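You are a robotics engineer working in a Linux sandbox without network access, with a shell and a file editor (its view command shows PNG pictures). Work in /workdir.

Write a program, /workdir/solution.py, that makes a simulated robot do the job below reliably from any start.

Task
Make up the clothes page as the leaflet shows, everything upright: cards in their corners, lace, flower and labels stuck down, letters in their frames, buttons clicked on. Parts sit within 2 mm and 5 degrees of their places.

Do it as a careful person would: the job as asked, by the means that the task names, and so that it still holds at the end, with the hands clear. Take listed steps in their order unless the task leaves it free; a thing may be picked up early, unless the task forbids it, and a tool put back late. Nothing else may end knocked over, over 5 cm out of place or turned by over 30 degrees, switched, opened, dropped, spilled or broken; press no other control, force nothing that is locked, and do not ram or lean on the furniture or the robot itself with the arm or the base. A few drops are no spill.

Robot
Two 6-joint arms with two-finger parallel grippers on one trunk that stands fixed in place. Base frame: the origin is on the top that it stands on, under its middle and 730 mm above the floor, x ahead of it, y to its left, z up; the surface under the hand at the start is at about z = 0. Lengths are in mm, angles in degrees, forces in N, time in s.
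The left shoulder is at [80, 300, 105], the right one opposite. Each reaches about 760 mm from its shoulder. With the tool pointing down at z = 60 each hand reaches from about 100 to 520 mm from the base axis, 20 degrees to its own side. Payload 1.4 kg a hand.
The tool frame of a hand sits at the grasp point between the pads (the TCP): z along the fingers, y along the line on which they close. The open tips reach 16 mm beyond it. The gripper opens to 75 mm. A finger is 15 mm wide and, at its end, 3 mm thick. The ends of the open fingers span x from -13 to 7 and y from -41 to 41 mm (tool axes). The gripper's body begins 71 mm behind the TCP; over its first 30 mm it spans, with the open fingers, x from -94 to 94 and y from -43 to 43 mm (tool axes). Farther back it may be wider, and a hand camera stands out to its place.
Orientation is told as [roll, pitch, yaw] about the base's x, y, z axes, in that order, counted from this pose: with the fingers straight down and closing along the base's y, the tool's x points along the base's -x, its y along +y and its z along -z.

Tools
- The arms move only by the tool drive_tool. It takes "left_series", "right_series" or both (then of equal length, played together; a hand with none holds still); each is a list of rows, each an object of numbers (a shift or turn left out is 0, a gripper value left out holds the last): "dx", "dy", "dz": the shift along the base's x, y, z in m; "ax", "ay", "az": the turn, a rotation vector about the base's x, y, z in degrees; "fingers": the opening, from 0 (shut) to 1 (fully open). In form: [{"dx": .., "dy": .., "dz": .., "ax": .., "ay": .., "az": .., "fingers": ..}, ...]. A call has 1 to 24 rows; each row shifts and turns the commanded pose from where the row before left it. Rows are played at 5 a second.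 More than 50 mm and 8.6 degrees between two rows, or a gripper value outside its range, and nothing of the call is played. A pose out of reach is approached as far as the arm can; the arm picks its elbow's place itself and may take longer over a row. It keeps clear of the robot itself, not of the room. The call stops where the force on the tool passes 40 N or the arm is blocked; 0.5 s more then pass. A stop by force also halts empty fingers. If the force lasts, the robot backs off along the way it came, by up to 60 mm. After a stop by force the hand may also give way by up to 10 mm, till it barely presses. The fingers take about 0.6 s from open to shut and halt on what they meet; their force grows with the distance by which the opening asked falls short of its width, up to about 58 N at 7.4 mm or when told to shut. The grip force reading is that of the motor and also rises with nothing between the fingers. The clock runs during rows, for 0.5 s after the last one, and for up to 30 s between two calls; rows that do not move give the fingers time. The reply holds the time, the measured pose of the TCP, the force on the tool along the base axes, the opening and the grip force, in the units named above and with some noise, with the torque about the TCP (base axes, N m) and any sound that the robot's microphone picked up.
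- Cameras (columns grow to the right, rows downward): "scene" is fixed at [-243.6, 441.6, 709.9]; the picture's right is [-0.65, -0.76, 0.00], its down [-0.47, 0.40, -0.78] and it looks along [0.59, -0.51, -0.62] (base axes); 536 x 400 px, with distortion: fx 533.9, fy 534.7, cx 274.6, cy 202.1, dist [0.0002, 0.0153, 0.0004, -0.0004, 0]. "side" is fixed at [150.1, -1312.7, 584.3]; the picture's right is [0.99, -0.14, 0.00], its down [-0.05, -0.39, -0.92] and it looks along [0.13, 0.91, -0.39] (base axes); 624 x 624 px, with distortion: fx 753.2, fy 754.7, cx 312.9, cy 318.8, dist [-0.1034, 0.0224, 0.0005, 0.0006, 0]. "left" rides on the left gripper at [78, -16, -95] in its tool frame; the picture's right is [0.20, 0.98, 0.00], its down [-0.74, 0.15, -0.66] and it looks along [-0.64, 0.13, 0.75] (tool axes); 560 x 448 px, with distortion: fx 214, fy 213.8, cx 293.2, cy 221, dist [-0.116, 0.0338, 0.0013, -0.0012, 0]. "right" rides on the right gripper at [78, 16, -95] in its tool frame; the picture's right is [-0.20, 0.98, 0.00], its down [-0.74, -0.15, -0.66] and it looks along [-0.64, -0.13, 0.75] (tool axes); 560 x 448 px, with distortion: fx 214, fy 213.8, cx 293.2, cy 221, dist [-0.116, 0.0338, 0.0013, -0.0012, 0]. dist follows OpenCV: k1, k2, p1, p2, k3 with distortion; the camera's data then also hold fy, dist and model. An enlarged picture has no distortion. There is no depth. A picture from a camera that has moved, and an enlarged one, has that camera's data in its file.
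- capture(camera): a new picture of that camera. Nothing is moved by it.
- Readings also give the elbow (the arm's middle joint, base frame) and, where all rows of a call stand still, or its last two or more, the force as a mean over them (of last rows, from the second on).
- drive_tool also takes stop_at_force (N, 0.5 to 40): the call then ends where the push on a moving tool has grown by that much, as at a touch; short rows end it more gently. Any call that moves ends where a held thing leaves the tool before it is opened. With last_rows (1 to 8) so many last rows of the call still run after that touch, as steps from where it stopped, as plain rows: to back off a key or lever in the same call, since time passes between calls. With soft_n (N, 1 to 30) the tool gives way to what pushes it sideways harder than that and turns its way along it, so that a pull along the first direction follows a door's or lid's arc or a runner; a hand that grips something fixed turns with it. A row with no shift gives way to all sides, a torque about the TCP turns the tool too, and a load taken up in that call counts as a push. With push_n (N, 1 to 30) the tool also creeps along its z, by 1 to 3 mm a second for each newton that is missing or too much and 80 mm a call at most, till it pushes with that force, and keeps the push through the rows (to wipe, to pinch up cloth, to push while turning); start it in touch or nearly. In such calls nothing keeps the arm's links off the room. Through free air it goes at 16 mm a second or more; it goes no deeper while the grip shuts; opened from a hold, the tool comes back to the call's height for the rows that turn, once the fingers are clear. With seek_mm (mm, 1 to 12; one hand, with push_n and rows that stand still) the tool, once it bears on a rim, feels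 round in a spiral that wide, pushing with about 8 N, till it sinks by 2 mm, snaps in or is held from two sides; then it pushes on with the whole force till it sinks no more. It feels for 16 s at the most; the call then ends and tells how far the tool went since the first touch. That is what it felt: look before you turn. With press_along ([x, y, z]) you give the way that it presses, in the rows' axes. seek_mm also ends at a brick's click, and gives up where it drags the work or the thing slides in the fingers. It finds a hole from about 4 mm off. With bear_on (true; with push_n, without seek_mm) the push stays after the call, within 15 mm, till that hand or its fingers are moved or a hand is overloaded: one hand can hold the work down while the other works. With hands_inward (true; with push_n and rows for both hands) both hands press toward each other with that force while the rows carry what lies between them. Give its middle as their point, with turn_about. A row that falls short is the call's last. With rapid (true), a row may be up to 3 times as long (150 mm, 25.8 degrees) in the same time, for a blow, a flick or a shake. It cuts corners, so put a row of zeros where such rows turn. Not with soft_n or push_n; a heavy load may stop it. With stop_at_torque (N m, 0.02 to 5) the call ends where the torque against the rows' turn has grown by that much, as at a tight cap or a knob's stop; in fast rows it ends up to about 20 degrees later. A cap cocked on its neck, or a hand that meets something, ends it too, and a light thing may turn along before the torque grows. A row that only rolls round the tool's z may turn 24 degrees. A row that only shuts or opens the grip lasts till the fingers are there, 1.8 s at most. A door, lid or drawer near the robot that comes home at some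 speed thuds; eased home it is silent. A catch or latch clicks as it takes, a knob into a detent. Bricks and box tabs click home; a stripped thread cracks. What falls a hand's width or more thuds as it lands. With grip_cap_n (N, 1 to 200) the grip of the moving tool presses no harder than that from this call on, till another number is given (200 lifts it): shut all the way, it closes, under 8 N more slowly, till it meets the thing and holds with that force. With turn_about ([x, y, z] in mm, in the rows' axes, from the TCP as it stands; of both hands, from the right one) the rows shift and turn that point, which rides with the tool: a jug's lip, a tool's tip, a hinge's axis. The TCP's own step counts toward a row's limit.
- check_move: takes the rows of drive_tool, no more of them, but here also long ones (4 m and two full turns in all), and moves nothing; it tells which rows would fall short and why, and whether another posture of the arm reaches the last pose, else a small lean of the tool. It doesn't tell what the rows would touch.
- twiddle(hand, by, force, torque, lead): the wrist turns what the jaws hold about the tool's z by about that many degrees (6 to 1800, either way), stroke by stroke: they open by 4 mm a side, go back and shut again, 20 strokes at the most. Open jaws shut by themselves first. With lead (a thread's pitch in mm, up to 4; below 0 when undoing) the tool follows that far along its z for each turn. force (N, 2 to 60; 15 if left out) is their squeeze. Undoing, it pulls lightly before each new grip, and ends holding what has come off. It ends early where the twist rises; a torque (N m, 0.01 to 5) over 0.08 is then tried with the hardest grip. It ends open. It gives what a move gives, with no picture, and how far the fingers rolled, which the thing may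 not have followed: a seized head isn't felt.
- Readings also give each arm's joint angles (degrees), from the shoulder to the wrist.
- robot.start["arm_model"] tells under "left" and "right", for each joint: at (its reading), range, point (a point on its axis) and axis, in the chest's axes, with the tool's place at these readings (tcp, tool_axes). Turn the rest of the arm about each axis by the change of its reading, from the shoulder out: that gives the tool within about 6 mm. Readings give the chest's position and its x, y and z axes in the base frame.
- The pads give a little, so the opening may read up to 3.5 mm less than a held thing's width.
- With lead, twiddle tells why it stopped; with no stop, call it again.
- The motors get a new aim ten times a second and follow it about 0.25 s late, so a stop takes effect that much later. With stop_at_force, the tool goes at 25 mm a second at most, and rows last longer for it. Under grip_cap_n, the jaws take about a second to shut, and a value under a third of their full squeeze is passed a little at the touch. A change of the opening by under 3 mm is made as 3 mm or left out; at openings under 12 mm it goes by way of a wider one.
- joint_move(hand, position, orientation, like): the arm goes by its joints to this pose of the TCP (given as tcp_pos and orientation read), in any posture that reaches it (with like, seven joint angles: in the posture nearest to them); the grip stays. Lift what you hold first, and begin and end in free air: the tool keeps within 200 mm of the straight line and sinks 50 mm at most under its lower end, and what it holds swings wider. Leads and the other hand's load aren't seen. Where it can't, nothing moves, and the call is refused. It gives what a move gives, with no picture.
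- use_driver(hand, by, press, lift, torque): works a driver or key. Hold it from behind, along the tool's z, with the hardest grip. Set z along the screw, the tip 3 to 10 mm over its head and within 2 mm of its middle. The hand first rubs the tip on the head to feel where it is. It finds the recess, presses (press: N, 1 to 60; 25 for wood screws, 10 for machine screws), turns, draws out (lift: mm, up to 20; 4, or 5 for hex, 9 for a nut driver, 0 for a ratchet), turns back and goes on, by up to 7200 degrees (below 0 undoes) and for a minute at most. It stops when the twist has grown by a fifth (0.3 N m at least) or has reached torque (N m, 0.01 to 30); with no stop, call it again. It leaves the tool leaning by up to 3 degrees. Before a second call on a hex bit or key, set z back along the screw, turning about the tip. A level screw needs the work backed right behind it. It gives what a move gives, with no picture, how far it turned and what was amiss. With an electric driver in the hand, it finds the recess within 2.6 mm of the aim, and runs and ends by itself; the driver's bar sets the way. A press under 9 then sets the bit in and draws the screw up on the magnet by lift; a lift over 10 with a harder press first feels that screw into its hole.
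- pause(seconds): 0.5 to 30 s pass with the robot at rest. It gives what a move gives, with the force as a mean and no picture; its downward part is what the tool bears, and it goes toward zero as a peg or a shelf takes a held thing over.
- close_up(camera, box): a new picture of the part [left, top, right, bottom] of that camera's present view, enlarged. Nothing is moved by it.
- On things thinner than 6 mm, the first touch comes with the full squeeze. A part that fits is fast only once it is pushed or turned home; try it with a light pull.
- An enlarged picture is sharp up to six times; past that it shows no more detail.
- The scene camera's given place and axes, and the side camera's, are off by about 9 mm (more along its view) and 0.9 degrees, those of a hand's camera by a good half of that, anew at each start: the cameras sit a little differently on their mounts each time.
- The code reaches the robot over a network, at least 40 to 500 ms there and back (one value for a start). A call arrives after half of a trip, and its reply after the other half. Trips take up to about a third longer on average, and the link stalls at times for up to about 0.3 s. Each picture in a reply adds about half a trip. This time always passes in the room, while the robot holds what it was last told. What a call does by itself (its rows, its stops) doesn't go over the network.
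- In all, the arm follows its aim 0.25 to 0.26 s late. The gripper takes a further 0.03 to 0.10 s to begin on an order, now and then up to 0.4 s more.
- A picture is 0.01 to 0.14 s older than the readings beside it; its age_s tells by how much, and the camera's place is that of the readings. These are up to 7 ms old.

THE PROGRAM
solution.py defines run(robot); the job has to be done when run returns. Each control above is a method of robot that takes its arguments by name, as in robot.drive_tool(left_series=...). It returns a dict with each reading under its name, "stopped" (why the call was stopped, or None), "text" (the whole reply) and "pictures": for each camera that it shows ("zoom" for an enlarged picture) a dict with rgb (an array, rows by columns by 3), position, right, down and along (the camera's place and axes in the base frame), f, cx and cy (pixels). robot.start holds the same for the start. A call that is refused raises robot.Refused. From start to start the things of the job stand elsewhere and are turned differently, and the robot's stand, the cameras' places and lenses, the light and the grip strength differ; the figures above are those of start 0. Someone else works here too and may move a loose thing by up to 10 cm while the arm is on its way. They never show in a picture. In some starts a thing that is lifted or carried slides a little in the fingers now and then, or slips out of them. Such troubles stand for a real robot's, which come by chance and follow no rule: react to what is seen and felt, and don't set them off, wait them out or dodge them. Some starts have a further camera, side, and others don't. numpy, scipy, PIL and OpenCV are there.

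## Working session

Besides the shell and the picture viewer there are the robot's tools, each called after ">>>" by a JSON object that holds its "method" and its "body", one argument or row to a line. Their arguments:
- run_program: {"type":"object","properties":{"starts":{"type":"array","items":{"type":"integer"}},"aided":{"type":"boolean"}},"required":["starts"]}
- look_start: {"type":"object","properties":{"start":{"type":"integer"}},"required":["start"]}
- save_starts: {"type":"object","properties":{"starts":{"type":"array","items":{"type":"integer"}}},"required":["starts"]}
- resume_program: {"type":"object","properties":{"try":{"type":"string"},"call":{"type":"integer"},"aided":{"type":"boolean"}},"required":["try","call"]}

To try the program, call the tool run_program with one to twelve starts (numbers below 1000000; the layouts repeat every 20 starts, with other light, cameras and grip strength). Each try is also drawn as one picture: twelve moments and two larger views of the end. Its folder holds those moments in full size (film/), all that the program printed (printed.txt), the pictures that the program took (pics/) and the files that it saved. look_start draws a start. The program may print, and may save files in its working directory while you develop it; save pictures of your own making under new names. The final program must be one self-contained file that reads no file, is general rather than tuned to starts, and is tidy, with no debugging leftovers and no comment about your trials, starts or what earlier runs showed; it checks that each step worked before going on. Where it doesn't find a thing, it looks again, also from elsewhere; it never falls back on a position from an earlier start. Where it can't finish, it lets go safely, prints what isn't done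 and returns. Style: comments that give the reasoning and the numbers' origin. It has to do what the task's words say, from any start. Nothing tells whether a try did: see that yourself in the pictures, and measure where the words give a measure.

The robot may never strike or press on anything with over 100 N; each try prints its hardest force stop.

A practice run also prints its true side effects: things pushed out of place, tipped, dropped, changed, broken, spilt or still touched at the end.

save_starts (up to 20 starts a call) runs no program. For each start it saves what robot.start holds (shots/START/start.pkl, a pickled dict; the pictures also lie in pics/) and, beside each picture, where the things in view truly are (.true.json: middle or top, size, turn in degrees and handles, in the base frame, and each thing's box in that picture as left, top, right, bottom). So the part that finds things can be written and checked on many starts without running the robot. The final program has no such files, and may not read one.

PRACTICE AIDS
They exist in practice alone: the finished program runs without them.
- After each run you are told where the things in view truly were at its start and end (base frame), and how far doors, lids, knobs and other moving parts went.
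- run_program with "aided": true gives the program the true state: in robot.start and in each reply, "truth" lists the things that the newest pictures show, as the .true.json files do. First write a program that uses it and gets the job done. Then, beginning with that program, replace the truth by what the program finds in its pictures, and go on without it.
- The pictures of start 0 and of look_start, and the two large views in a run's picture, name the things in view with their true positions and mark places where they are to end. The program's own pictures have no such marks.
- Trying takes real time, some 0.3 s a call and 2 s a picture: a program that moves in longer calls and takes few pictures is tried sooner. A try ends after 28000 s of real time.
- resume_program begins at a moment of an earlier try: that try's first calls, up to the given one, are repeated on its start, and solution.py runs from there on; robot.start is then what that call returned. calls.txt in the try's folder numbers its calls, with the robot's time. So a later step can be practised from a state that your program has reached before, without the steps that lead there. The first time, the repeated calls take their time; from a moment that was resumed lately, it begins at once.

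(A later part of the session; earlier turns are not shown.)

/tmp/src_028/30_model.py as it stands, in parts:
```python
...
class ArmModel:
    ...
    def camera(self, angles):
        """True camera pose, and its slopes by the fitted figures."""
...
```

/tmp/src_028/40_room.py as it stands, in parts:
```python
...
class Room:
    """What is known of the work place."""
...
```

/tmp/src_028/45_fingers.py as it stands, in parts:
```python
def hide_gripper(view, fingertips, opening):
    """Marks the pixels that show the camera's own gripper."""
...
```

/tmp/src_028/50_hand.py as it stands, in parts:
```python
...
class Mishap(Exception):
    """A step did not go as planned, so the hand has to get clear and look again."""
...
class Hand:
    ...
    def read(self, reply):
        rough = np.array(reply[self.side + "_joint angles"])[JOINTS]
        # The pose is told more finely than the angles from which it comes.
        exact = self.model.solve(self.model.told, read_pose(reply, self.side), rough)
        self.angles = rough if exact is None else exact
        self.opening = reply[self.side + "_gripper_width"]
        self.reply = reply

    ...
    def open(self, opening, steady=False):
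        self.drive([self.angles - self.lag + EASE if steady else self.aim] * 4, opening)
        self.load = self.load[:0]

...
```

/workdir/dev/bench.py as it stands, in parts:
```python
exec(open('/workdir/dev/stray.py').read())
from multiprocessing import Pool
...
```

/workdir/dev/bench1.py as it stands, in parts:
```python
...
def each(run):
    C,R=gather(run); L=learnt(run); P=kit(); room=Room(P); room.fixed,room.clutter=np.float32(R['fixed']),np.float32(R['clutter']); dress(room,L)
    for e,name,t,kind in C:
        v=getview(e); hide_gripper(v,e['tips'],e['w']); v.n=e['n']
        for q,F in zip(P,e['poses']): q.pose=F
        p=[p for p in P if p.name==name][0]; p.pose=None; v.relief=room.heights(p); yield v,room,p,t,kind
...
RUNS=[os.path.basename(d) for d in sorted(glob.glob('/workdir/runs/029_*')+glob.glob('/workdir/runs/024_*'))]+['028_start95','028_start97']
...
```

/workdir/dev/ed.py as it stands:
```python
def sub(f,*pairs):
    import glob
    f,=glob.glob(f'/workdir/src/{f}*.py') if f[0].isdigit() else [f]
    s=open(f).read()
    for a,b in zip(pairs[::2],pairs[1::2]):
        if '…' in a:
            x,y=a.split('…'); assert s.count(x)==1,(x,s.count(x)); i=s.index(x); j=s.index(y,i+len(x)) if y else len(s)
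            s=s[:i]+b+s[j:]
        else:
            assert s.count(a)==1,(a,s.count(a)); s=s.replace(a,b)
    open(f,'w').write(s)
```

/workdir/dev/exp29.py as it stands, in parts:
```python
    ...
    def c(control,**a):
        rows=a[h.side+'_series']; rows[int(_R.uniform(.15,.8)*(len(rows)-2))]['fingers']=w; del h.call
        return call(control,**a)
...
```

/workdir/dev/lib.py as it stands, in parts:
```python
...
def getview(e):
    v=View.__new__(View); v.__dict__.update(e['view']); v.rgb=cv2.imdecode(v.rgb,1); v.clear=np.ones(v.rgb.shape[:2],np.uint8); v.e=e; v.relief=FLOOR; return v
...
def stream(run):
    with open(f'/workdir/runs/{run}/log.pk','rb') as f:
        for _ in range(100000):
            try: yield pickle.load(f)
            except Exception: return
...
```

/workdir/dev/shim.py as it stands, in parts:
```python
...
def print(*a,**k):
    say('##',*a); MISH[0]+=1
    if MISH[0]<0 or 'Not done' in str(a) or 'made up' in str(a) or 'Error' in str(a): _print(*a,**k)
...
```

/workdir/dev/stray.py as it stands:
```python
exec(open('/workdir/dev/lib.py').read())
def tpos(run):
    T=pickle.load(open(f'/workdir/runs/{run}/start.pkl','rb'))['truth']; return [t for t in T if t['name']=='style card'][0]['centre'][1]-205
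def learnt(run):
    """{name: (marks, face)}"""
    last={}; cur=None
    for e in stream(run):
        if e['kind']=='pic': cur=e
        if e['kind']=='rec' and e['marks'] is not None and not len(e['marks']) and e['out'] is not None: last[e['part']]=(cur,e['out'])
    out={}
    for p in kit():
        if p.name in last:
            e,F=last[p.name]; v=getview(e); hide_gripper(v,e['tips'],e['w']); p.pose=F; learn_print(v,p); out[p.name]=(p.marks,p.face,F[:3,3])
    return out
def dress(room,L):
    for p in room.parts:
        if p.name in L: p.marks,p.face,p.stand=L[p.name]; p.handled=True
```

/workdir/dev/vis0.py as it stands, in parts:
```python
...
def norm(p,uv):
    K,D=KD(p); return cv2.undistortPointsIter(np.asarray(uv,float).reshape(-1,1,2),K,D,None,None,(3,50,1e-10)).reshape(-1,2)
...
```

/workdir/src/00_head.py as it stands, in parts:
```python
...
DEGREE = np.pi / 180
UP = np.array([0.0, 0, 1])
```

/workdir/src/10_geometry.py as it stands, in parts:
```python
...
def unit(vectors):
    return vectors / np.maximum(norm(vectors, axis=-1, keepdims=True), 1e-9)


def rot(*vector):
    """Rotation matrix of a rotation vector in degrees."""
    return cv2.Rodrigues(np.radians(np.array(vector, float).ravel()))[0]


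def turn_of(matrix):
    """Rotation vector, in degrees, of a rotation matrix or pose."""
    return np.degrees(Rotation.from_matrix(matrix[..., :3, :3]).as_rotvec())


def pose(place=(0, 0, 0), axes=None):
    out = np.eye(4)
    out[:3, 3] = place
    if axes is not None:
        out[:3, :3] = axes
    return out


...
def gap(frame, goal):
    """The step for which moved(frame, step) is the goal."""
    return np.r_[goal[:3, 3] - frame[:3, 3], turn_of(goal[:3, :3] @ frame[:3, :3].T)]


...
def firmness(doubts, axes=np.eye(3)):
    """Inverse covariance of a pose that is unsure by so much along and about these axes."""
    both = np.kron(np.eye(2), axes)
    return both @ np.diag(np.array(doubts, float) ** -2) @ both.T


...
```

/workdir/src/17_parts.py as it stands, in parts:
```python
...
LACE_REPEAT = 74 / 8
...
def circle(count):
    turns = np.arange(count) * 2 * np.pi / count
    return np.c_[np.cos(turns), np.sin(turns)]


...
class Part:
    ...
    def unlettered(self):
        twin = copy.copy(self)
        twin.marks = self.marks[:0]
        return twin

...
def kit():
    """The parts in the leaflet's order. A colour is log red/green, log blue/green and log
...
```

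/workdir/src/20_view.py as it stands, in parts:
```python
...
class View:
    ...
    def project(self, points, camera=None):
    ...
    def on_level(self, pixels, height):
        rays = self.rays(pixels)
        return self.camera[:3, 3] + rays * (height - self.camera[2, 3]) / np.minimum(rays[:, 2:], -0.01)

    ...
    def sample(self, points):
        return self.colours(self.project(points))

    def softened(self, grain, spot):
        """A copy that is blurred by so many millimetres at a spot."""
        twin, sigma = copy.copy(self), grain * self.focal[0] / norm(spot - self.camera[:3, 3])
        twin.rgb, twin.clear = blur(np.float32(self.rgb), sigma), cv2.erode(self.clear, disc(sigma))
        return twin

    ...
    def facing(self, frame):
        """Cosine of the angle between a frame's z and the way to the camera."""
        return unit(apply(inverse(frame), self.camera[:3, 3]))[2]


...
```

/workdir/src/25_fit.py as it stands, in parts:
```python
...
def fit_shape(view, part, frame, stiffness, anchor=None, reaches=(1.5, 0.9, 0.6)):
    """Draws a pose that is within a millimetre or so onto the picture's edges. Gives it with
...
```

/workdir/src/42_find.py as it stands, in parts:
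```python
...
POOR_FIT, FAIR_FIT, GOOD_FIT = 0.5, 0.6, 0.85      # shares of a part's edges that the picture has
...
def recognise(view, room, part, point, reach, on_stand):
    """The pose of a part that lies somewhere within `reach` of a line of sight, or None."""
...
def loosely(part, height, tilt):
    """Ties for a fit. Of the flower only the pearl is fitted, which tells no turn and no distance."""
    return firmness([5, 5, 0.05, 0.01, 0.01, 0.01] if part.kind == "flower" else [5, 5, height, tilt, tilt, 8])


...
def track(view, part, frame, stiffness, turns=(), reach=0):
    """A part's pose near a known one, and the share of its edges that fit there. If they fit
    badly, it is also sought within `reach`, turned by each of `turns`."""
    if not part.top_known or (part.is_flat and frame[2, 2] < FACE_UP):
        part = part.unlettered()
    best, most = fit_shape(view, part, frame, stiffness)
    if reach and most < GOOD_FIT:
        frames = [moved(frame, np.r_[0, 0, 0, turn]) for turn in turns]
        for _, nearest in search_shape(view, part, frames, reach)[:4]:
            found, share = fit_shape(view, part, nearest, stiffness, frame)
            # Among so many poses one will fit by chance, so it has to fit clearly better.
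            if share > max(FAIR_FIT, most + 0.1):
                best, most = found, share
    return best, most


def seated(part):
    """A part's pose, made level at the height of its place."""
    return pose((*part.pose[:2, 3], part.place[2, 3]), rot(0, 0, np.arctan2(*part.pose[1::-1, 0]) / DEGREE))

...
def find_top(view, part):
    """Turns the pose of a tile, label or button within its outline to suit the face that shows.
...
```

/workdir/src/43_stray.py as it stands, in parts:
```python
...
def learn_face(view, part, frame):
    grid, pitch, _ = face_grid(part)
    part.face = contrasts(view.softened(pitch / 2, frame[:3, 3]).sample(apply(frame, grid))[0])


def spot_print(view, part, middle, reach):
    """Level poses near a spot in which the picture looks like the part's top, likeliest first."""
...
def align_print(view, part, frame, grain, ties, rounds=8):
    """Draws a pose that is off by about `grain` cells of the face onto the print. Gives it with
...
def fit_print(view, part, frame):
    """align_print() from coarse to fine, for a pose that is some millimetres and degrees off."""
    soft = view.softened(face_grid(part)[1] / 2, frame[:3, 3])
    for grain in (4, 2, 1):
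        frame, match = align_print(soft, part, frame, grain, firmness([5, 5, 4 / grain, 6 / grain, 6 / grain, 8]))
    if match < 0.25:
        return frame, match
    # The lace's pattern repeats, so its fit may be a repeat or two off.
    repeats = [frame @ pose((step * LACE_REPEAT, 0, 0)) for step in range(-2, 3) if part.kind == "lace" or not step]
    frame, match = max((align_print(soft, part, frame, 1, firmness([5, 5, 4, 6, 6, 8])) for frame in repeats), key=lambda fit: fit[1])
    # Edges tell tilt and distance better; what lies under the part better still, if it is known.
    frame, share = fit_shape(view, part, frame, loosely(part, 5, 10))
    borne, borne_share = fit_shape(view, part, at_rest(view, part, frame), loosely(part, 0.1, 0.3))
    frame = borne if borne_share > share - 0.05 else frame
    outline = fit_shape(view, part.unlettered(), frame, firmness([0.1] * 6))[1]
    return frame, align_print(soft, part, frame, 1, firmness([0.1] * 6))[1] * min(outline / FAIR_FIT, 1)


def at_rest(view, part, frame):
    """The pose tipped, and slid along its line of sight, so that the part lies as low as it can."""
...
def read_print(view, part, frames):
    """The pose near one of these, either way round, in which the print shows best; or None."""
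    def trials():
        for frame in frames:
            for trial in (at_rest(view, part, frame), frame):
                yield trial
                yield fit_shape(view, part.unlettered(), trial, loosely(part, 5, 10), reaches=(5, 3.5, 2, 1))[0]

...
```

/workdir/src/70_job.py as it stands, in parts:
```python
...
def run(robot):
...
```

View /workdir/v/a.png

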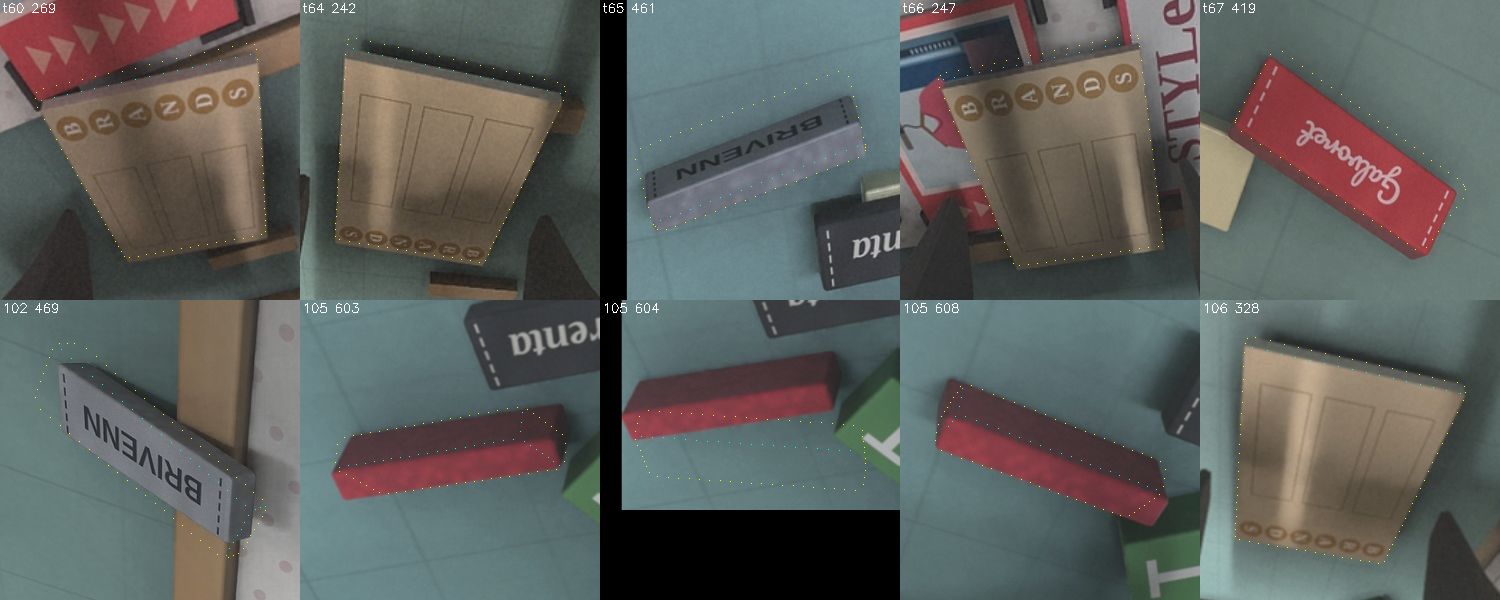

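```bash
cd /workdir && python - <<'E'
exec(open('/workdir/dev/ed.py').read())
sub('43','''    part.pose, part.top_known = read_print(…''','''    if part.kind == "label" and part.handled:
        # A label is narrow enough to roll onto its side or its back.
        part.pose = recognise(view, room, part.unlettered(), point, reach, False)
        part.top_known = part.pose is not None and find_top(view, part)
    if part.pose is None or not part.top_known or view.facing(part.pose) < 0:
        frame = read_print(view, part, spot_print(view, part, point, reach + 10)[:2])
        if frame is not None:
            part.pose, part.top_known = frame, True
''','min(outline / FAIR_FIT, 1)','min(outline / (GOOD_FIT if part.kind == "label" else FAIR_FIT), 1)',
'for trial in (at_rest(view, part, frame), frame):','for trial in (frame, at_rest(view, part, frame)):')
sub('65','''        if part.handled and part.face is not None and…        if share < POOR_FIT:
            raise Mishap("it is not''','''        leans = part.is_flat and abs(part.pose[2, :3]).max() < np.cos(DEGREE)
        ties = loosely(part, 1, 1.5) if leans else loosely(part, 0.2, 0.3)
        seen, share = track(view, part, part.pose, ties, np.outer((-3, 0, 3), UP), 8)
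''')
sub('42','''                best, most = found, share
    return best, most
''','''                best, most = found, share
    if part.kind == "lace" and most < 0.9:
        # Its pattern repeats, so the fit may be a repeat off.
        fits = [fit_shape(view, part, best @ pose((step, 0, 0)), stiffness) for step in (-LACE_REPEAT, LACE_REPEAT)]
        best, most = max([(best, most)] + fits, key=lambda fit: fit[1])
    return best, most
''')
E
sed -i "s/and e\['out'\] is not None: last/and e['out'] is not None and e['args'][2]: last/" dev/stray.py
timeout 570 python dev/bench1.py zoom,wide 2>&1 | tail -50
```

```text
zoom 177 / 191 time 3.8 match [0.   0.74 0.97] cands 
   t60 269 brands card 8 None 0.0 g 55
   t62 229 style card 6 None 0.0 g 77
   t64 242 brands card 7 None 0.0 g 54
   t66 247 brands card 0 None 0.0 g 82
   101 537 grey label 0 [-2.1 -0.1 -3.4  3.7  0.3] 0.81 g 88
   102 262 style card 8 [-1.7  2.2 -2.6  1.5  0.7] 0.93 g 144
   102 469 grey label 26 None 0.0 g 15
   105 128 outfit card 10 None 0.0 g 99
   105 466 grey label 0 [-0.3 -0.6 -2.5  0.7  0.6] 0.99 g 0
   105 467 grey label 0 [-0.1 -0.6 -2.7  0.8  0.5] 0.99 g 0
   105 469 grey label 0 [ 0.2 -0.5 -3.1  1.   0.4] 0.99 g 0
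   105 603 red label 90 [ 1.5 -9.3 -0.5 -0.1  0. ] 0.0 g 0
   105 604 red label 90 [ 1.6 -9.7 -0.5 -0.2  0. ] 0.0 g 0
   106 328 brands card 0 None 0.0 g 35
wide 146 / 163 time 4.7 match [0. 0. 0.] cands 1.3067484662576687
   t65 269 brands card 8 0 0.0 g 75
   t65 271 brands card 8 0 0.0 g 12
   t66 242 brands card 0 0 0.0 g 91
   t67 418 red label 38 0 0.0 g 102
   100 306 brands card 3 0 0.0 g 66
   100 308 brands card 3 0 0.0 g 39
   100 317 brands card 3 0 0.0 g 58
   102 266 style card 8 0 0.0 g 116
   102 466 grey label 26 0 0.0 g 173
   102 468 grey label 26 0 0.0 g 98
   102 526 red label 25 0 0.0 g 172
   102 528 red label 25 0 0.0 g 85
   103 363 lace 11 0 0.0 g 50
   105 428 grey label 0 0 0.0 g 56
   106 506 lace 24 0 0.0 g 30
   107 334 brands card 0 0 0.0 g 84
   t97 292 lace 10 0 0.0 g 128
```

```bash
cd /workdir && cat > dev/bench2.py <<'E'
__name__='x'
exec(open('/workdir/dev/bench1.py').read()); __name__='__main__'
def g(run):
    o=[]; rng=np.random.default_rng(0)
    for v,room,p,t,kind in each(run):
        if kind!='wide' or p.face is None: continue
        S=spot_print(v,p,t['p']+np.r_[rng.normal(0,40,2),0],160)
        r=next((k for k,F in enumerate(S) if norm(v.on_level(v.project(F[:3,3]),t['p'][2])[0]-t['p'])<14),99); o.append((run[-3:],v.n,p.name,t['tilt'],r))
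    return o
with Pool(8) as P: R=sum(P.map(g,RUNS,1),[])
print(len(R),sorted(collections.Counter(x[-1] for x in R).items())); print(*[x for x in R if x[-1]>1],sep='\n')
E
timeout 500 python dev/bench2.py
```

```text
163 [(0, 149), (1, 5), (2, 2), (5, 1), (6, 1), (8, 2), (10, 1), (11, 1), (25, 1)]
('t62', 431, 'grey label', 90, 11)
('t62', 434, 'grey label', 90, 8)
('t62', 439, 'grey label', 90, 25)
('t65', 410, 'grey label', 90, 10)
('t65', 412, 'grey label', 90, 8)
('t65', 415, 'grey label', 90, 2)
('102', 258, 'style card', 8, 5)
('104', 331, 'brands card', 0, 2)
('106', 324, 'brands card', 0, 6)
```

```bash
cd /workdir && python - <<'E'
exec(open('/workdir/dev/ed.py').read())
sub('42','''        for frame in spot_print(view, part, spot, 160)[:3]:…                yield part, frame''','''        for frame in spot_print(view, part, spot, 160)[:2]:
            if part.pose is None:
''')
sub('/workdir/dev/stray.py','''    out={}
''','''        if e['kind']=='rec' and e['part']=='flower' and e['out'] is not None and e['args'][2] and not taken: fl=(cur,e['out'])
        if e['kind']=='track' and e['part']=='flower': taken=True
    out={}
    if fl:
        p=kit()[5]; e,F=fl; v=getview(e); hide_gripper(v,e['tips'],e['w']); learn_face(v,p,F); out['flower']=(p.marks,p.face,F[:3,3])
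''','last={}; cur=None','last={}; cur=fl=taken=None')
E
cat > /tmp/t5.py <<'E'
__name__='x'
exec(open('/workdir/dev/bench1.py').read()); __name__='__main__'
def g(run):
    o=[]; L=learnt(run); Y=tpos(run); P=kit(); room=Room(P); dress(room,L); p=P[5]; nw=0
    for e in stream(run):
        if e['kind']!='pic' or e['tag'][0] in('ready','outfit card','floral card','style card','brands card'): continue
        t=[t for t in e['truth'] or [] if t['name']=='peach flower']
        if not t or t[0]['centre'][2]>40: continue
        t=t[0]; c=np.array([Y-t['centre'][1],t['centre'][0]-336.5,t['centre'][2]-22.]); v=getview(e); hide_gripper(v,e['tips'],e['w']); s=unit(v.camera[:3,3]-c)
        if not v.sample(c+np.c_[12*circle(6),np.zeros(6)])[1].all() or s[2]<.64: continue
        if v.distortion.any():
            nw+=1
            if nw%3: continue
            S=spot_print(v,p,c,120); o.append(('w',next((k for k,F in enumerate(S) if norm(v.on_level(v.project(F[:3,3]),c[2])[0]-c)<8),99),t['tilt']))
        else:
            soft=v.softened(.27,c); F=track(v,p,pose(c),loosely(p,0,0),np.zeros((1,3)),4)[0]
            R=sorted((align_print(soft,p,F@pose(axes=rot(0,0,y)),1.5,firmness([.5,.5,.05,.1,.1,15]),5) for y in range(0,360,15)),key=lambda r:-r[1])
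            y=turn_of(R[0][0])[2]; sec=max(m for G,m in R if abs(gap(G,R[0][0])[5])>20)
            o.append(('z',run[-3:],e['n'],t['tilt'],round(np.degrees(np.arccos(s[2]))),round((y-t['yaw']+90)%360-180,1),round(R[0][1],2),round(sec,2)))
    return o
with Pool(8) as P: R=sum(P.map(g,RUNS[:-2],1),[])
print(sorted(collections.Counter(x[1] for x in R if x[0]=='w' and x[2]<40).items()), [x[1] for x in R if x[0]=='w' and x[2]>40])
Z=np.array([x[3:] for x in R if x[0]=='z'],float)
for a,b in((0,15),(15,25),(25,35),(35,51)):
    z=Z[(Z[:,1]>=a)&(Z[:,1]<b)&(Z[:,0]<5)]
    if len(z): print(a,len(z),'yaw err',np.percentile(abs(z[:,2]),(50,80,95,100)),'match',np.percentile(z[:,3],(0,10,50)),'margin',np.percentile(z[:,3]-z[:,4],(0,10,50)))
print(Z[Z[:,0]>5][:12])
E
timeout 570 python /tmp/t5.py
```

```text
[(0, 32), (1, 1), (5, 1), (6, 1), (8, 1)] [28, 8, 24]
0 8 yaw err [1.25 1.5  2.21 2.6 ] match [0.39 0.68 0.84] margin [0.03 0.03 0.05]
15 43 yaw err [  1.   134.38 145.77 148.9 ] match [0.77 0.79 0.91] margin [0.   0.01 0.1 ]
25 16 yaw err [  3.95 140.6  151.28 152.7 ] match [0.76 0.77 0.8 ] margin [0.01 0.01 0.03]
35 50 yaw err [ 74.95 144.28 148.33 152.4 ] match [0.46 0.52 0.64] margin [0.   0.   0.02]
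[[180.    11.   108.9   -0.03  -0.04]
 [180.    38.   -82.6   -0.05  -0.06]
 [180.     8.   -10.5   -0.01  -0.02]
 [180.    41.   -54.2   -0.05  -0.06]
 [180.    46.    19.3   -0.1   -0.11]
 [180.    46.    19.2   -0.1   -0.11]
 [180.    10.   108.9   -0.02  -0.04]
 [180.    38.    93.6   -0.06  -0.07]]
```

```bash
cd /workdir && wc -l src/* && cat build.sh && ls runs | tail -12
```

```text
    19 src/00_head.py
    85 src/10_geometry.py
    46 src/15_kit.py
   141 src/17_parts.py
   188 src/20_view.py
    36 src/22_grid.py
   153 src/25_fit.py
   168 src/30_model.py
   100 src/40_room.py
   259 src/42_find.py
   126 src/43_stray.py
    35 src/45_fingers.py
   278 src/50_hand.py
   212 src/60_plan.py
   189 src/65_move.py
   231 src/70_job.py
  2266 total
#!/bin/sh
# usage: build.sh [dev files...]
cat src/*.py "$@" > solution.py && python -m py_compile solution.py
028_start93
028_start95
028_start97
028_start99
029_start100
029_start101
029_start102
029_start103
029_start104
029_start105
029_start106
029_start107
```

```bash
cd /workdir && cat src/43_stray*
```

```text
# ---------------------------------------------------------------------------------------------
# A flat part that has fallen may lie askew on anything, so it is sought by its print
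# ---------------------------------------------------------------------------------------------

def face_grid(part):
    """Points on a part's top, close enough for its print; their pitch; and which are on the part."""
    pitch = 0.9 if part.kind == "card" else 0.55
    half = part.size[:2] / 2 - pitch
    grid = sheet(-half, half, pitch, PEARL_HEIGHT if part.kind == "flower" else part.size[2] / 2)
    return grid, pitch, (norm(grid[..., :2], axis=2) < 0.9 * half[0]) | (not part.shape.is_round)


def smoothed(image, mask, sigma):
    """A blur that takes nothing from outside the mask."""
    mask = np.float32(mask)
    return blur(image * mask[..., None], sigma) / (blur(mask, sigma)[..., None] + 1e-6)


def learn_face(view, part, frame):
    grid, pitch, _ = face_grid(part)
    part.face = contrasts(view.softened(pitch / 2, frame[:3, 3]).sample(apply(frame, grid))[0])


def spot_print(view, part, middle, reach):
    """Level poses near a spot in which the picture looks like the part's top, likeliest first."""
    points, fine, on_part = face_grid(part)
    pitch, top = 2.4 * fine, UP * points[0, 0, 2]
    half = int(norm(part.size) / 2 / pitch)
    turns = np.array([rot(0, 0, yaw) for yaw in range(0, 360, 8)])
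    patches = (sheet((-half, -half), (half, half), 1) * pitch @ turns[:, None] - points[0, 0])[..., :2] / fine
    faces = View.at(smoothed(part.face, on_part, 2.4), patches)
    masks = np.float32(View.at(cv2.erode(np.uint8(on_part), disc(3), borderValue=0), patches))
    grid = sheet(middle[:2] - reach - half * pitch, middle[:2] + reach + half * pitch, pitch, STAND + part.size[2] / 2)
    colours, seen = view.softened(pitch, middle).sample(grid + top)
    picture = np.where(seen[..., None], contrasts(colours), part.face[on_part].mean(axis=0))
    misfits = []
    for face, mask in zip(faces, masks):
        squares = cv2.matchTemplate(picture, face, cv2.TM_SQDIFF, mask=mask) / mask.sum()
        light, shown = (cv2.matchTemplate(np.float32(layer), mask / mask.sum(), cv2.TM_CCORR) for layer in (picture[..., 0], seen))
        shade = light - np.average(face[..., 0], weights=mask)
        misfits.append(np.where(shown > 0.6, (squares - 0.97 * shade ** 2) * (4 - 3 * shown), np.inf))
    misfit, turn = np.min(misfits, axis=0), np.argmin(misfits, axis=0)
    grid = grid[half:-half, half:-half]
    pits = np.argwhere((misfit == cv2.erode(misfit, disc(5))) & np.isfinite(misfit) & (under(view.relief, grid) < 30))
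    return [pose(grid[y, x], turns[turn[y, x]]) for y, x in sorted(pits, key=lambda pit: misfit[tuple(pit)])]


def align_print(view, part, frame, grain, ties, rounds=8):
    """Draws a pose that is off by about `grain` cells of the face onto the print. Gives it with
    the correlation between picture and print: near 1 for the right pose, near 0 for a wrong one."""
    points, pitch, on_part = face_grid(part)
    seen = view.sample(apply(frame, points))[1] & on_part
    if seen.sum() < 0.4 * on_part.sum():
        return frame, 0.0

    def pattern(face):
        """What is left of a face without its broad shadows, whatever its contrast."""
        return unit((smoothed(face, seen, grain) - smoothed(face, seen, 4 * grain))[seen].ravel())
    wanted = pattern(part.face)

    def residuals(trial):
        return pattern(contrasts(view.sample(apply(trial, points))[0])) - wanted
    frame = robust_fit(residuals, frame, ties, 0.05, rounds, probe=0.2)
    return frame, 1 - norm(residuals(frame)) ** 2 / 2


def fit_print(view, part, frame):
    """align_print() from coarse to fine, for a pose that is some millimetres and degrees off."""
    soft = view.softened(face_grid(part)[1] / 2, frame[:3, 3])
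    for grain in (4, 2, 1):
        frame, match = align_print(soft, part, frame, grain, firmness([5, 5, 4 / grain, 6 / grain, 6 / grain, 8]))
    if match < 0.25:
        return frame, match
    # The lace's pattern repeats, so its fit may be a repeat or two off.
    repeats = [frame @ pose((step * LACE_REPEAT, 0, 0)) for step in range(-2, 3) if part.kind == "lace" or not step]
    frame, match = max((align_print(soft, part, frame, 1, firmness([5, 5, 4, 6, 6, 8])) for frame in repeats), key=lambda fit: fit[1])
    # Edges tell tilt and distance better; what lies under the part better still, if it is known.
    frame, share = fit_shape(view, part, frame, loosely(part, 5, 10))
    borne, borne_share = fit_shape(view, part, at_rest(view, part, frame), loosely(part, 0.1, 0.3))
    frame = borne if borne_share > share - 0.05 else frame
    outline = fit_shape(view, part.unlettered(), frame, firmness([0.1] * 6))[1]
    return frame, align_print(soft, part, frame, 1, firmness([0.1] * 6))[1] * min(outline / (GOOD_FIT if part.kind == "label" else FAIR_FIT), 1)


def at_rest(view, part, frame):
    """The pose tipped, and slid along its line of sight, so that the part lies as low as it can."""
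    points = apply(frame, sheet(1 - part.size[:2] / 2, part.size[:2] / 2 - 1, 1.5, -part.size[2] / 2)).reshape(-1, 3)
    arms = np.c_[points[:, :2] - frame[:2, 3], np.ones(len(points))]
    *slope, height = linprog(UP, -arms, -under(view.relief, points), bounds=((-1, 1), (-1, 1), (None, None))).x
    normal = unit(UP - (*slope, 0))
    tipped = moved(frame, np.r_[0, 0, 0, np.cross(frame[:3, 2], normal) / DEGREE])
    return slid(view, tipped, height + part.size[2] / 2 / normal[2] - frame[2, 3])


def read_print(view, part, frames):
    """The pose near one of these, either way round, in which the print shows best; or None."""
    def trials():
        for frame in frames:
            for trial in (frame, at_rest(view, part, frame)):
                yield trial
                yield fit_shape(view, part.unlettered(), trial, loosely(part, 5, 10), reaches=(5, 3.5, 2, 1))[0]

    best, most = None, FAIR_FIT
    for trial in trials():
        # The lace looks the same both ways round, so the way in which it was carried comes first.
        for yaw in (0, 180) if trial[0, 0] > 0 else (180, 0):
            frame, match = fit_print(view, part, trial @ pose(axes=rot(0, 0, yaw)))
            if match > most + 0.1 * (frame[0, 0] < 0):
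                best, most = frame, match
            if most > 0.9:
                return best
    return best


def find_fallen(view, room, part, point, reach):
    """Sets the pose of a flat part whose print is known; to None if it doesn't show."""
    if part.kind == "label" and part.handled:
        # A label is narrow enough to roll onto its side or its back.
        part.pose = recognise(view, room, part.unlettered(), point, reach, False)
        part.top_known = part.pose is not None and find_top(view, part)
    if part.pose is None or not part.top_known or view.facing(part.pose) < 0:
        frame = read_print(view, part, spot_print(view, part, point, reach + 10)[:2])
        if frame is not None:
            part.pose, part.top_known = frame, True
```

```bash
cd /workdir && cat src/00_head.py src/10_geometry.py src/15_kit.py src/17_parts.py
```

```text
"""Makes up the clothes page."""
import collections
import contextlib
import copy
import functools
import itertools

import cv2
import numpy as np
from numpy.lib.stride_tricks import sliding_window_view
from numpy.linalg import norm
from scipy.ndimage import gaussian_filter1d, maximum_filter1d
from scipy.optimize import linprog
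from scipy.spatial import cKDTree
from scipy.spatial.transform import Rotation

cv2.setNumThreads(1)
DEGREE = np.pi / 180
UP = np.array([0.0, 0, 1])


# ---------------------------------------------------------------------------------------------
# Rigid motions
# ---------------------------------------------------------------------------------------------

def unit(vectors):
    return vectors / np.maximum(norm(vectors, axis=-1, keepdims=True), 1e-9)


def rot(*vector):
    """Rotation matrix of a rotation vector in degrees."""
    return cv2.Rodrigues(np.radians(np.array(vector, float).ravel()))[0]


def turn_of(matrix):
    """Rotation vector, in degrees, of a rotation matrix or pose."""
    return np.degrees(Rotation.from_matrix(matrix[..., :3, :3]).as_rotvec())


def pose(place=(0, 0, 0), axes=None):
    out = np.eye(4)
    out[:3, 3] = place
    if axes is not None:
        out[:3, :3] = axes
    return out


def inverse(frame):
    return pose(-frame[:3, 3] @ frame[:3, :3], frame[:3, :3].T)


def apply(frame, points):
    return np.asarray(points, float) @ frame[:3, :3].T + frame[:3, 3]


def moved(frame, step):
    """The frame shifted by step[:3] and turned about its own origin by step[3:] (outer axes)."""
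    axes = rot(step[3:]) @ frame[:3, :3] if len(step) > 3 else frame[:3, :3]
    return pose(frame[:3, 3] + np.asarray(step[:3]), axes)


def raised(frame, height):
    return moved(frame, (0, 0, height))


def gap(frame, goal):
    """The step for which moved(frame, step) is the goal."""
    return np.r_[goal[:3, 3] - frame[:3, 3], turn_of(goal[:3, :3] @ frame[:3, :3].T)]


def cross_matrix(v):
    return np.array([[0, -v[2], v[1]], [v[2], 0, -v[0]], [-v[1], v[0], 0.0]])


def firmness(doubts, axes=np.eye(3)):
    """Inverse covariance of a pose that is unsure by so much along and about these axes."""
    both = np.kron(np.eye(2), axes)
    return both @ np.diag(np.array(doubts, float) ** -2) @ both.T


def linearised(residuals, frame, scale, probe=0.01):
    """How firmly residuals fix a pose (an inverse covariance), and how they pull at it.
    Those beyond `scale` fade out (Cauchy weights)."""
    now = residuals(frame)
    slopes = np.array([residuals(moved(frame, step)) - now for step in probe * np.eye(6)]) / probe
    weighted = slopes / (scale ** 2 + now ** 2)
    return weighted @ slopes.T, -weighted @ now


def robust_fit(residuals, start, stiffness, scale, rounds=6, first=None, probe=0.01):
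    """Gauss-Newton fit of a pose, which `stiffness`, an inverse covariance, ties to `start`."""
    step = np.zeros(6) if first is None else gap(start, first)
    for _ in range(rounds):
        firm, pull = linearised(residuals, moved(start, step), scale, probe)
        change = np.linalg.solve(firm + stiffness, pull - stiffness @ step)
        step += change
        if np.abs(change).max() < 0.01:
            break
    return moved(start, step)


def apart(one, other):
    """How far apart two poses are in plan; infinite if one is unknown."""
    return np.inf if one is None or other is None else norm((one - other)[:2, 3])


# ---------------------------------------------------------------------------------------------
# The kit. Page frame: origin on the page's middle, X to the reader's right, Y away, Z up.
# Places are those that the leaflet draws; sizes and heights are those of the kit's pieces.
# ---------------------------------------------------------------------------------------------

TABLE, MAT, STAND = -22, -4, 3
MAT_AREA = (-390, -135), (390, 177)
PAGE_AREA = (-101, -101), (101, 101)
STOPS = [((-48, 102), (48, 113)), ((-48, -113), (48, -102)),
         ((102, -48), (113, 48)), ((-113, -48), (-102, 48))]
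STOP_HEIGHT, RIM_HEIGHT, STUD_HEIGHT = 5, 2.5, 4
SLOTS = {"outfit": (-57, 26), "floral": (29, 26), "style": (-57, -54), "brands": (29, -54)}
FRAMES = [(x, 80) for x in range(-75, 76, 25)]
STUDS = [(86, y) for y in (46, 6, -34, -74)]
SIGNS = np.array([(1, 1), (-1, 1), (-1, -1), (1, -1)])


def bar(middle, half):
    return np.subtract(middle, half), np.add(middle, half)


# The legs of the photo corners, and the walls of the letter frames.
RIMS = ([bar(slot + sign * offset, half) for slot in SLOTS.values() for sign in SIGNS
         for offset, half in (((40, 25), (1.3, 7)), ((34.5, 30.5), (7, 1.3)))]
        + [bar(frame + sign * np.array(offset), half) for frame in FRAMES for sign in (1, -1)
           for offset, half in (((11, 0), (1.3, 12)), ((0, 11), (12, 1.3)))])

# The blocks on which the parts are laid out, from each part's middle.
STANDS = {"card": [bar((x, 0), (4, 18)) for x in (-22, 22)], "lace": [bar((0, 0), (18, 7))],
          "flower": [bar((0, 0), 10)], "label": [bar((0, 0), (10, 8))]}

# The page's polka dots: 23 rows, every other one shifted by half a step.
DOT_PITCH = 8.989
DOTS = np.array([(x, 99.16 - DOT_PITCH * row, 0) for row in range(23)
                 for x in np.arange(-92.39 - DOT_PITCH / 2 * (row % 2), 99, DOT_PITCH)])
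DOT_TREE = cKDTree(DOTS)

# The mat's 25 mm grid, which is printed a little unevenly, as bars between its crossings:
# middle, way along, way across.
GRID_X = np.arange(-375, 376, 25) + np.resize([0.13, 0.25, 0.37, -0.23, -0.11, 0.01], 31)
GRID_Y = np.arange(-129, 172, 25) - np.array([-3, 20, 6, 28, 9, 32, 16, 0, 23, 41, 26, 6, 25]) / 100
GRID = np.array([((x, y + 12.5, MAT), (0, 1, 0), (1, 0, 0)) for x in GRID_X for y in GRID_Y[:-1]]
                + [((x + 12.5, y, MAT), (1, 0, 0), (0, 1, 0)) for x in GRID_X[:-1] for y in GRID_Y])
GRID = GRID[abs(GRID[:, 0]).max(axis=1) > 115]

# Outlines of the letters, in tenths of a millimetre, each with the light side to its right.
LETTERS = {
    "C": "20,-54 -1,-56 -20,-51 -36,-41 -46,-25 -50,-2 -47,22 -36,41 -20,51 -1,55 24,52 40,43 50,25 31,19 "
         "25,29 19,34 9,37 0,37 -15,32 -24,20 -27,5 -26,-12 -21,-26 -13,-34 -1,-38 14,-37 24,-31 33,-18 "
         "52,-25 48,-34 39,-44 29,-51",
    "L": "42,-53 -37,-53 -37,53 -14,53 -14,-36 42,-36",
    "T": "11,-53 -11,-53 -11,36 -45,36 -45,53 45,53 45,36 11,36",
    "H": "-45,-53 -45,53 -23,53 -23,11 23,11 23,53 45,53 45,-53 23,-53 23,-8 -23,-8 -23,-53",
    "E": "45,-53 -41,-53 -41,53 42,53 42,36 -18,36 -18,9 38,9 38,-8 -18,-8 -18,-36 45,-36",
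    "S": "25,-52 4,-55 -20,-53 -34,-47 -44,-35 -47,-25 -25,-22 -22,-30 -18,-34 -6,-38 14,-37 21,-33 24,-27 "
         "24,-20 19,-14 10,-10 -24,-2 -32,3 -38,9 -42,19 -41,34 -36,43 -27,50 -6,55 17,53 32,48 41,37 43,28 "
         "22,25 15,35 3,39 -13,37 -20,29 -19,21 -14,16 29,4 37,-1 43,-8 46,-19 44,-36 37,-45"}
PEARL_RADIUS, PEARL_HEIGHT = 1.95, 5.65    # the bead in the flower's heart, over the flower's middle
LACE_REPEAT = 74 / 8
OUTLINE, RIDGE, PRINT = range(3)


def circle(count):
    turns = np.arange(count) * 2 * np.pi / count
    return np.c_[np.cos(turns), np.sin(turns)]


def letter_marks(letter):
    """A letter's edges. An edge is a point, the way along the edge and the way across it."""
    if letter == "O":
        # Two ovals, a hair fuller at the shoulders than at the foot.
        ring = circle(48) @ (1, 1j)
        loops = [ring * (5.51 - 0.05 * ring ** 2 + (0.006 - 0.014j) * ring ** 3 - 0.1 * ring ** 4).real,
                 (ring * (3.49 - 0.33 * ring ** 2 - (0.003 + 0.011j) * ring ** 3 - 0.05 * ring ** 4).real)[::-1]]
    else:
        loops = [np.array([pair.split(",") for pair in LETTERS[letter].split()], float) @ (0.1, 0.1j)]
    marks = []
    for loop in loops:
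        corners = np.c_[loop.real, loop.imag, np.full(len(loop), SHAPES["tile"].size[2] / 2)]
        for a, b in zip(np.roll(corners, 1, axis=0), corners):
            count, along = int(norm(b - a) / 1.1) + 1, unit(b - a)
            marks += [(a + (b - a) * (n + 0.5) / count, along, np.cross(along, UP)) for n in range(count)]
    return np.array(marks)


class Shape:
    """An upright box or cylinder with rounded edges, kept as points along those edges."""

    def __init__(self, size, rounding=0.0, is_round=False):
        self.size, self.rounding, self.is_round = np.array(size, float), rounding, is_round
        plan = circle(40) if is_round else SIGNS
        self.corners = np.array([(*xy, z) for xy in plan[::1 + is_round] for z in (1, -1)]) * self.size / 2
        top = np.c_[plan, np.ones(len(plan))] * (self.size / 2 - rounding)
        bottom = top * (1, 1, -1)
        walls = unit(np.cross(top - np.roll(top, 1, axis=0), UP))
        samples = []
        for k, wall in enumerate(walls):
            for a, b, other in ((top[k - 1], top[k], UP), (bottom[k - 1], bottom[k], -UP),
                                (top[k - 1], bottom[k - 1], walls[k - 1])):
                count = int(norm(b - a) / self.size.max() * 20) + 1
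                samples += [(a + (b - a) * (n + 0.5) / count, unit(b - a), wall, other) for n in range(count)]
        self.points, self.along, self.face, self.other_face = np.array(samples).transpose(1, 0, 2)

    def edges(self, eye):
        """The edges that show from `eye`, and whether each is outline or a ridge within it."""
        sight = unit(eye - self.points)
        facing = np.array([(sight * face).sum(axis=1) for face in (self.face, self.other_face)])
        between = self.face + self.other_face
        outline = facing.prod(axis=0) < 0
        shown = outline | ((facing.min(axis=0) > 0.2) & (norm(between, axis=1) < 1.5))
        out = unit(np.cross(self.along, sight))
        out *= np.where((out * between).sum(axis=1) < 0, -1, 1)[:, None]
        points = self.points + self.rounding * np.where(outline[:, None], out, unit(between))
        return np.stack([points, self.along, out], axis=1)[shown], np.where(outline, OUTLINE, RIDGE)[shown]


SHAPES = {"card": Shape((76, 57, 5)), "lace": Shape((74, 20, 4)), "flower": Shape((26, 26, 16), 3, True),
          "label": Shape((40, 13, 6), 0.5), "tile": Shape((18, 18, 12), 0.8), "button": Shape((16, 16, 10), 0.8, True)}


class Part:
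    def __init__(self, name, kind, place, colour, base=None):
        self.name, self.kind, self.shape, self.base = name, kind, SHAPES[kind], base
        self.size = self.shape.size
        self.place = raised(pose(place), self.size[2] / 2)
        self.tint, self.shade = np.array(colour[:2]), colour[2]
        self.is_flat = kind in ("card", "lace", "label")
        self.marks = letter_marks(name[-1]) if kind == "tile" else np.zeros((0, 3, 3))
        self.tumbles = kind in ("tile", "button")
        self.face = None                          # a picture of its top
        self.pose = None
        self.stand = None
        self.top_known = not self.tumbles
        self.handled = False
        self.stuck = False                        # pressed down for good: a pull would lift the page
        self.fast = kind in ("card", "tile")      # the others have to be glued or clicked on first
        self.done = False
        self.failed_grasps = []

    def unlettered(self):
        twin = copy.copy(self)
        twin.marks = self.marks[:0]
        return twin

    def target(self):
        """Where to lay it. The card under a glued part has a little play; half way suits both it and the page."""
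        if not self.base:
            return self.place
        card = self.base.base or self.base
        return moved(self.place, gap(self.place, card.pose @ inverse(card.place) @ self.place) * (0.5, 0.5, 0, 0, 0, 0.5))

    def corners(self, frame=None):
        return apply(self.pose if frame is None else frame, self.shape.corners)

    def edges(self, eye):
        """The shape's edges and the print's, in the part's frame; the latter point to the light side."""
        edges, roles = self.shape.edges(eye)
        sight = unit(eye - UP * self.size[2] / 2)
        marks = self.marks
        if self.kind == "flower":
            across = unit(np.cross(sight, (0.6, 0.8, 0)))
            ring = circle(120) @ np.array([across, np.cross(sight, across)])
            marks = np.stack([UP * PEARL_HEIGHT + PEARL_RADIUS * ring, np.cross(ring, sight), -ring], axis=1)
        if sight[2] < 0.2:
            return edges, roles
        return np.concatenate([edges, marks]), np.r_[roles, np.full(len(marks), PRINT)]


def kit():
    """The parts in the leaflet's order. A colour is log red/green, log blue/green and log
    brightness, all against the page's white."""
    colours = {"outfit": (0.25, 0.09, -0.63), "floral": (0.23, -0.04, -0.31),
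               "style": (0.05, 0.03, -0.2), "brands": (0.1, -0.16, -0.37)}
    parts = [Part(name + " card", "card", (*slot, 0), colours[name]) for name, slot in SLOTS.items()]
    _, floral, _, brands = parts
    x, y = SLOTS["floral"]
    lace = Part("lace", "lace", (x, y, 5), (0.07, 0.03, -0.22), floral)
    parts += [lace, Part("flower", "flower", (x - 18, y, 9), (0.21, -0.135, -0.9), lace)]
    x, y = SLOTS["brands"]
    parts += [Part(name + " label", "label", (x - 8, y + up, 5), colour, brands) for name, up, colour in (
        ("grey", 17, (-0.02, 0.05, -0.46)), ("red", 0, (0.73, 0.1, -0.67)), ("black", -17, (0, 0, -1.0)))]
    tints = (0.82, 0.1), (0.42, -0.45), (0.15, -0.7), (-0.33, -0.33), (-0.62, 0.01), (-0.34, 0.36), (0.22, 0.42)
    parts += [Part("letter " + letter, "tile", (*frame, 0), (*tint, -0.8))
              for letter, frame, tint in zip("CLOTHES", FRAMES, tints)]
    return parts + [Part(f"button {n}", "button", (*stud, 0), (0.14, -0.36, -0.55)) for n, stud in enumerate(STUDS, 1)]
```

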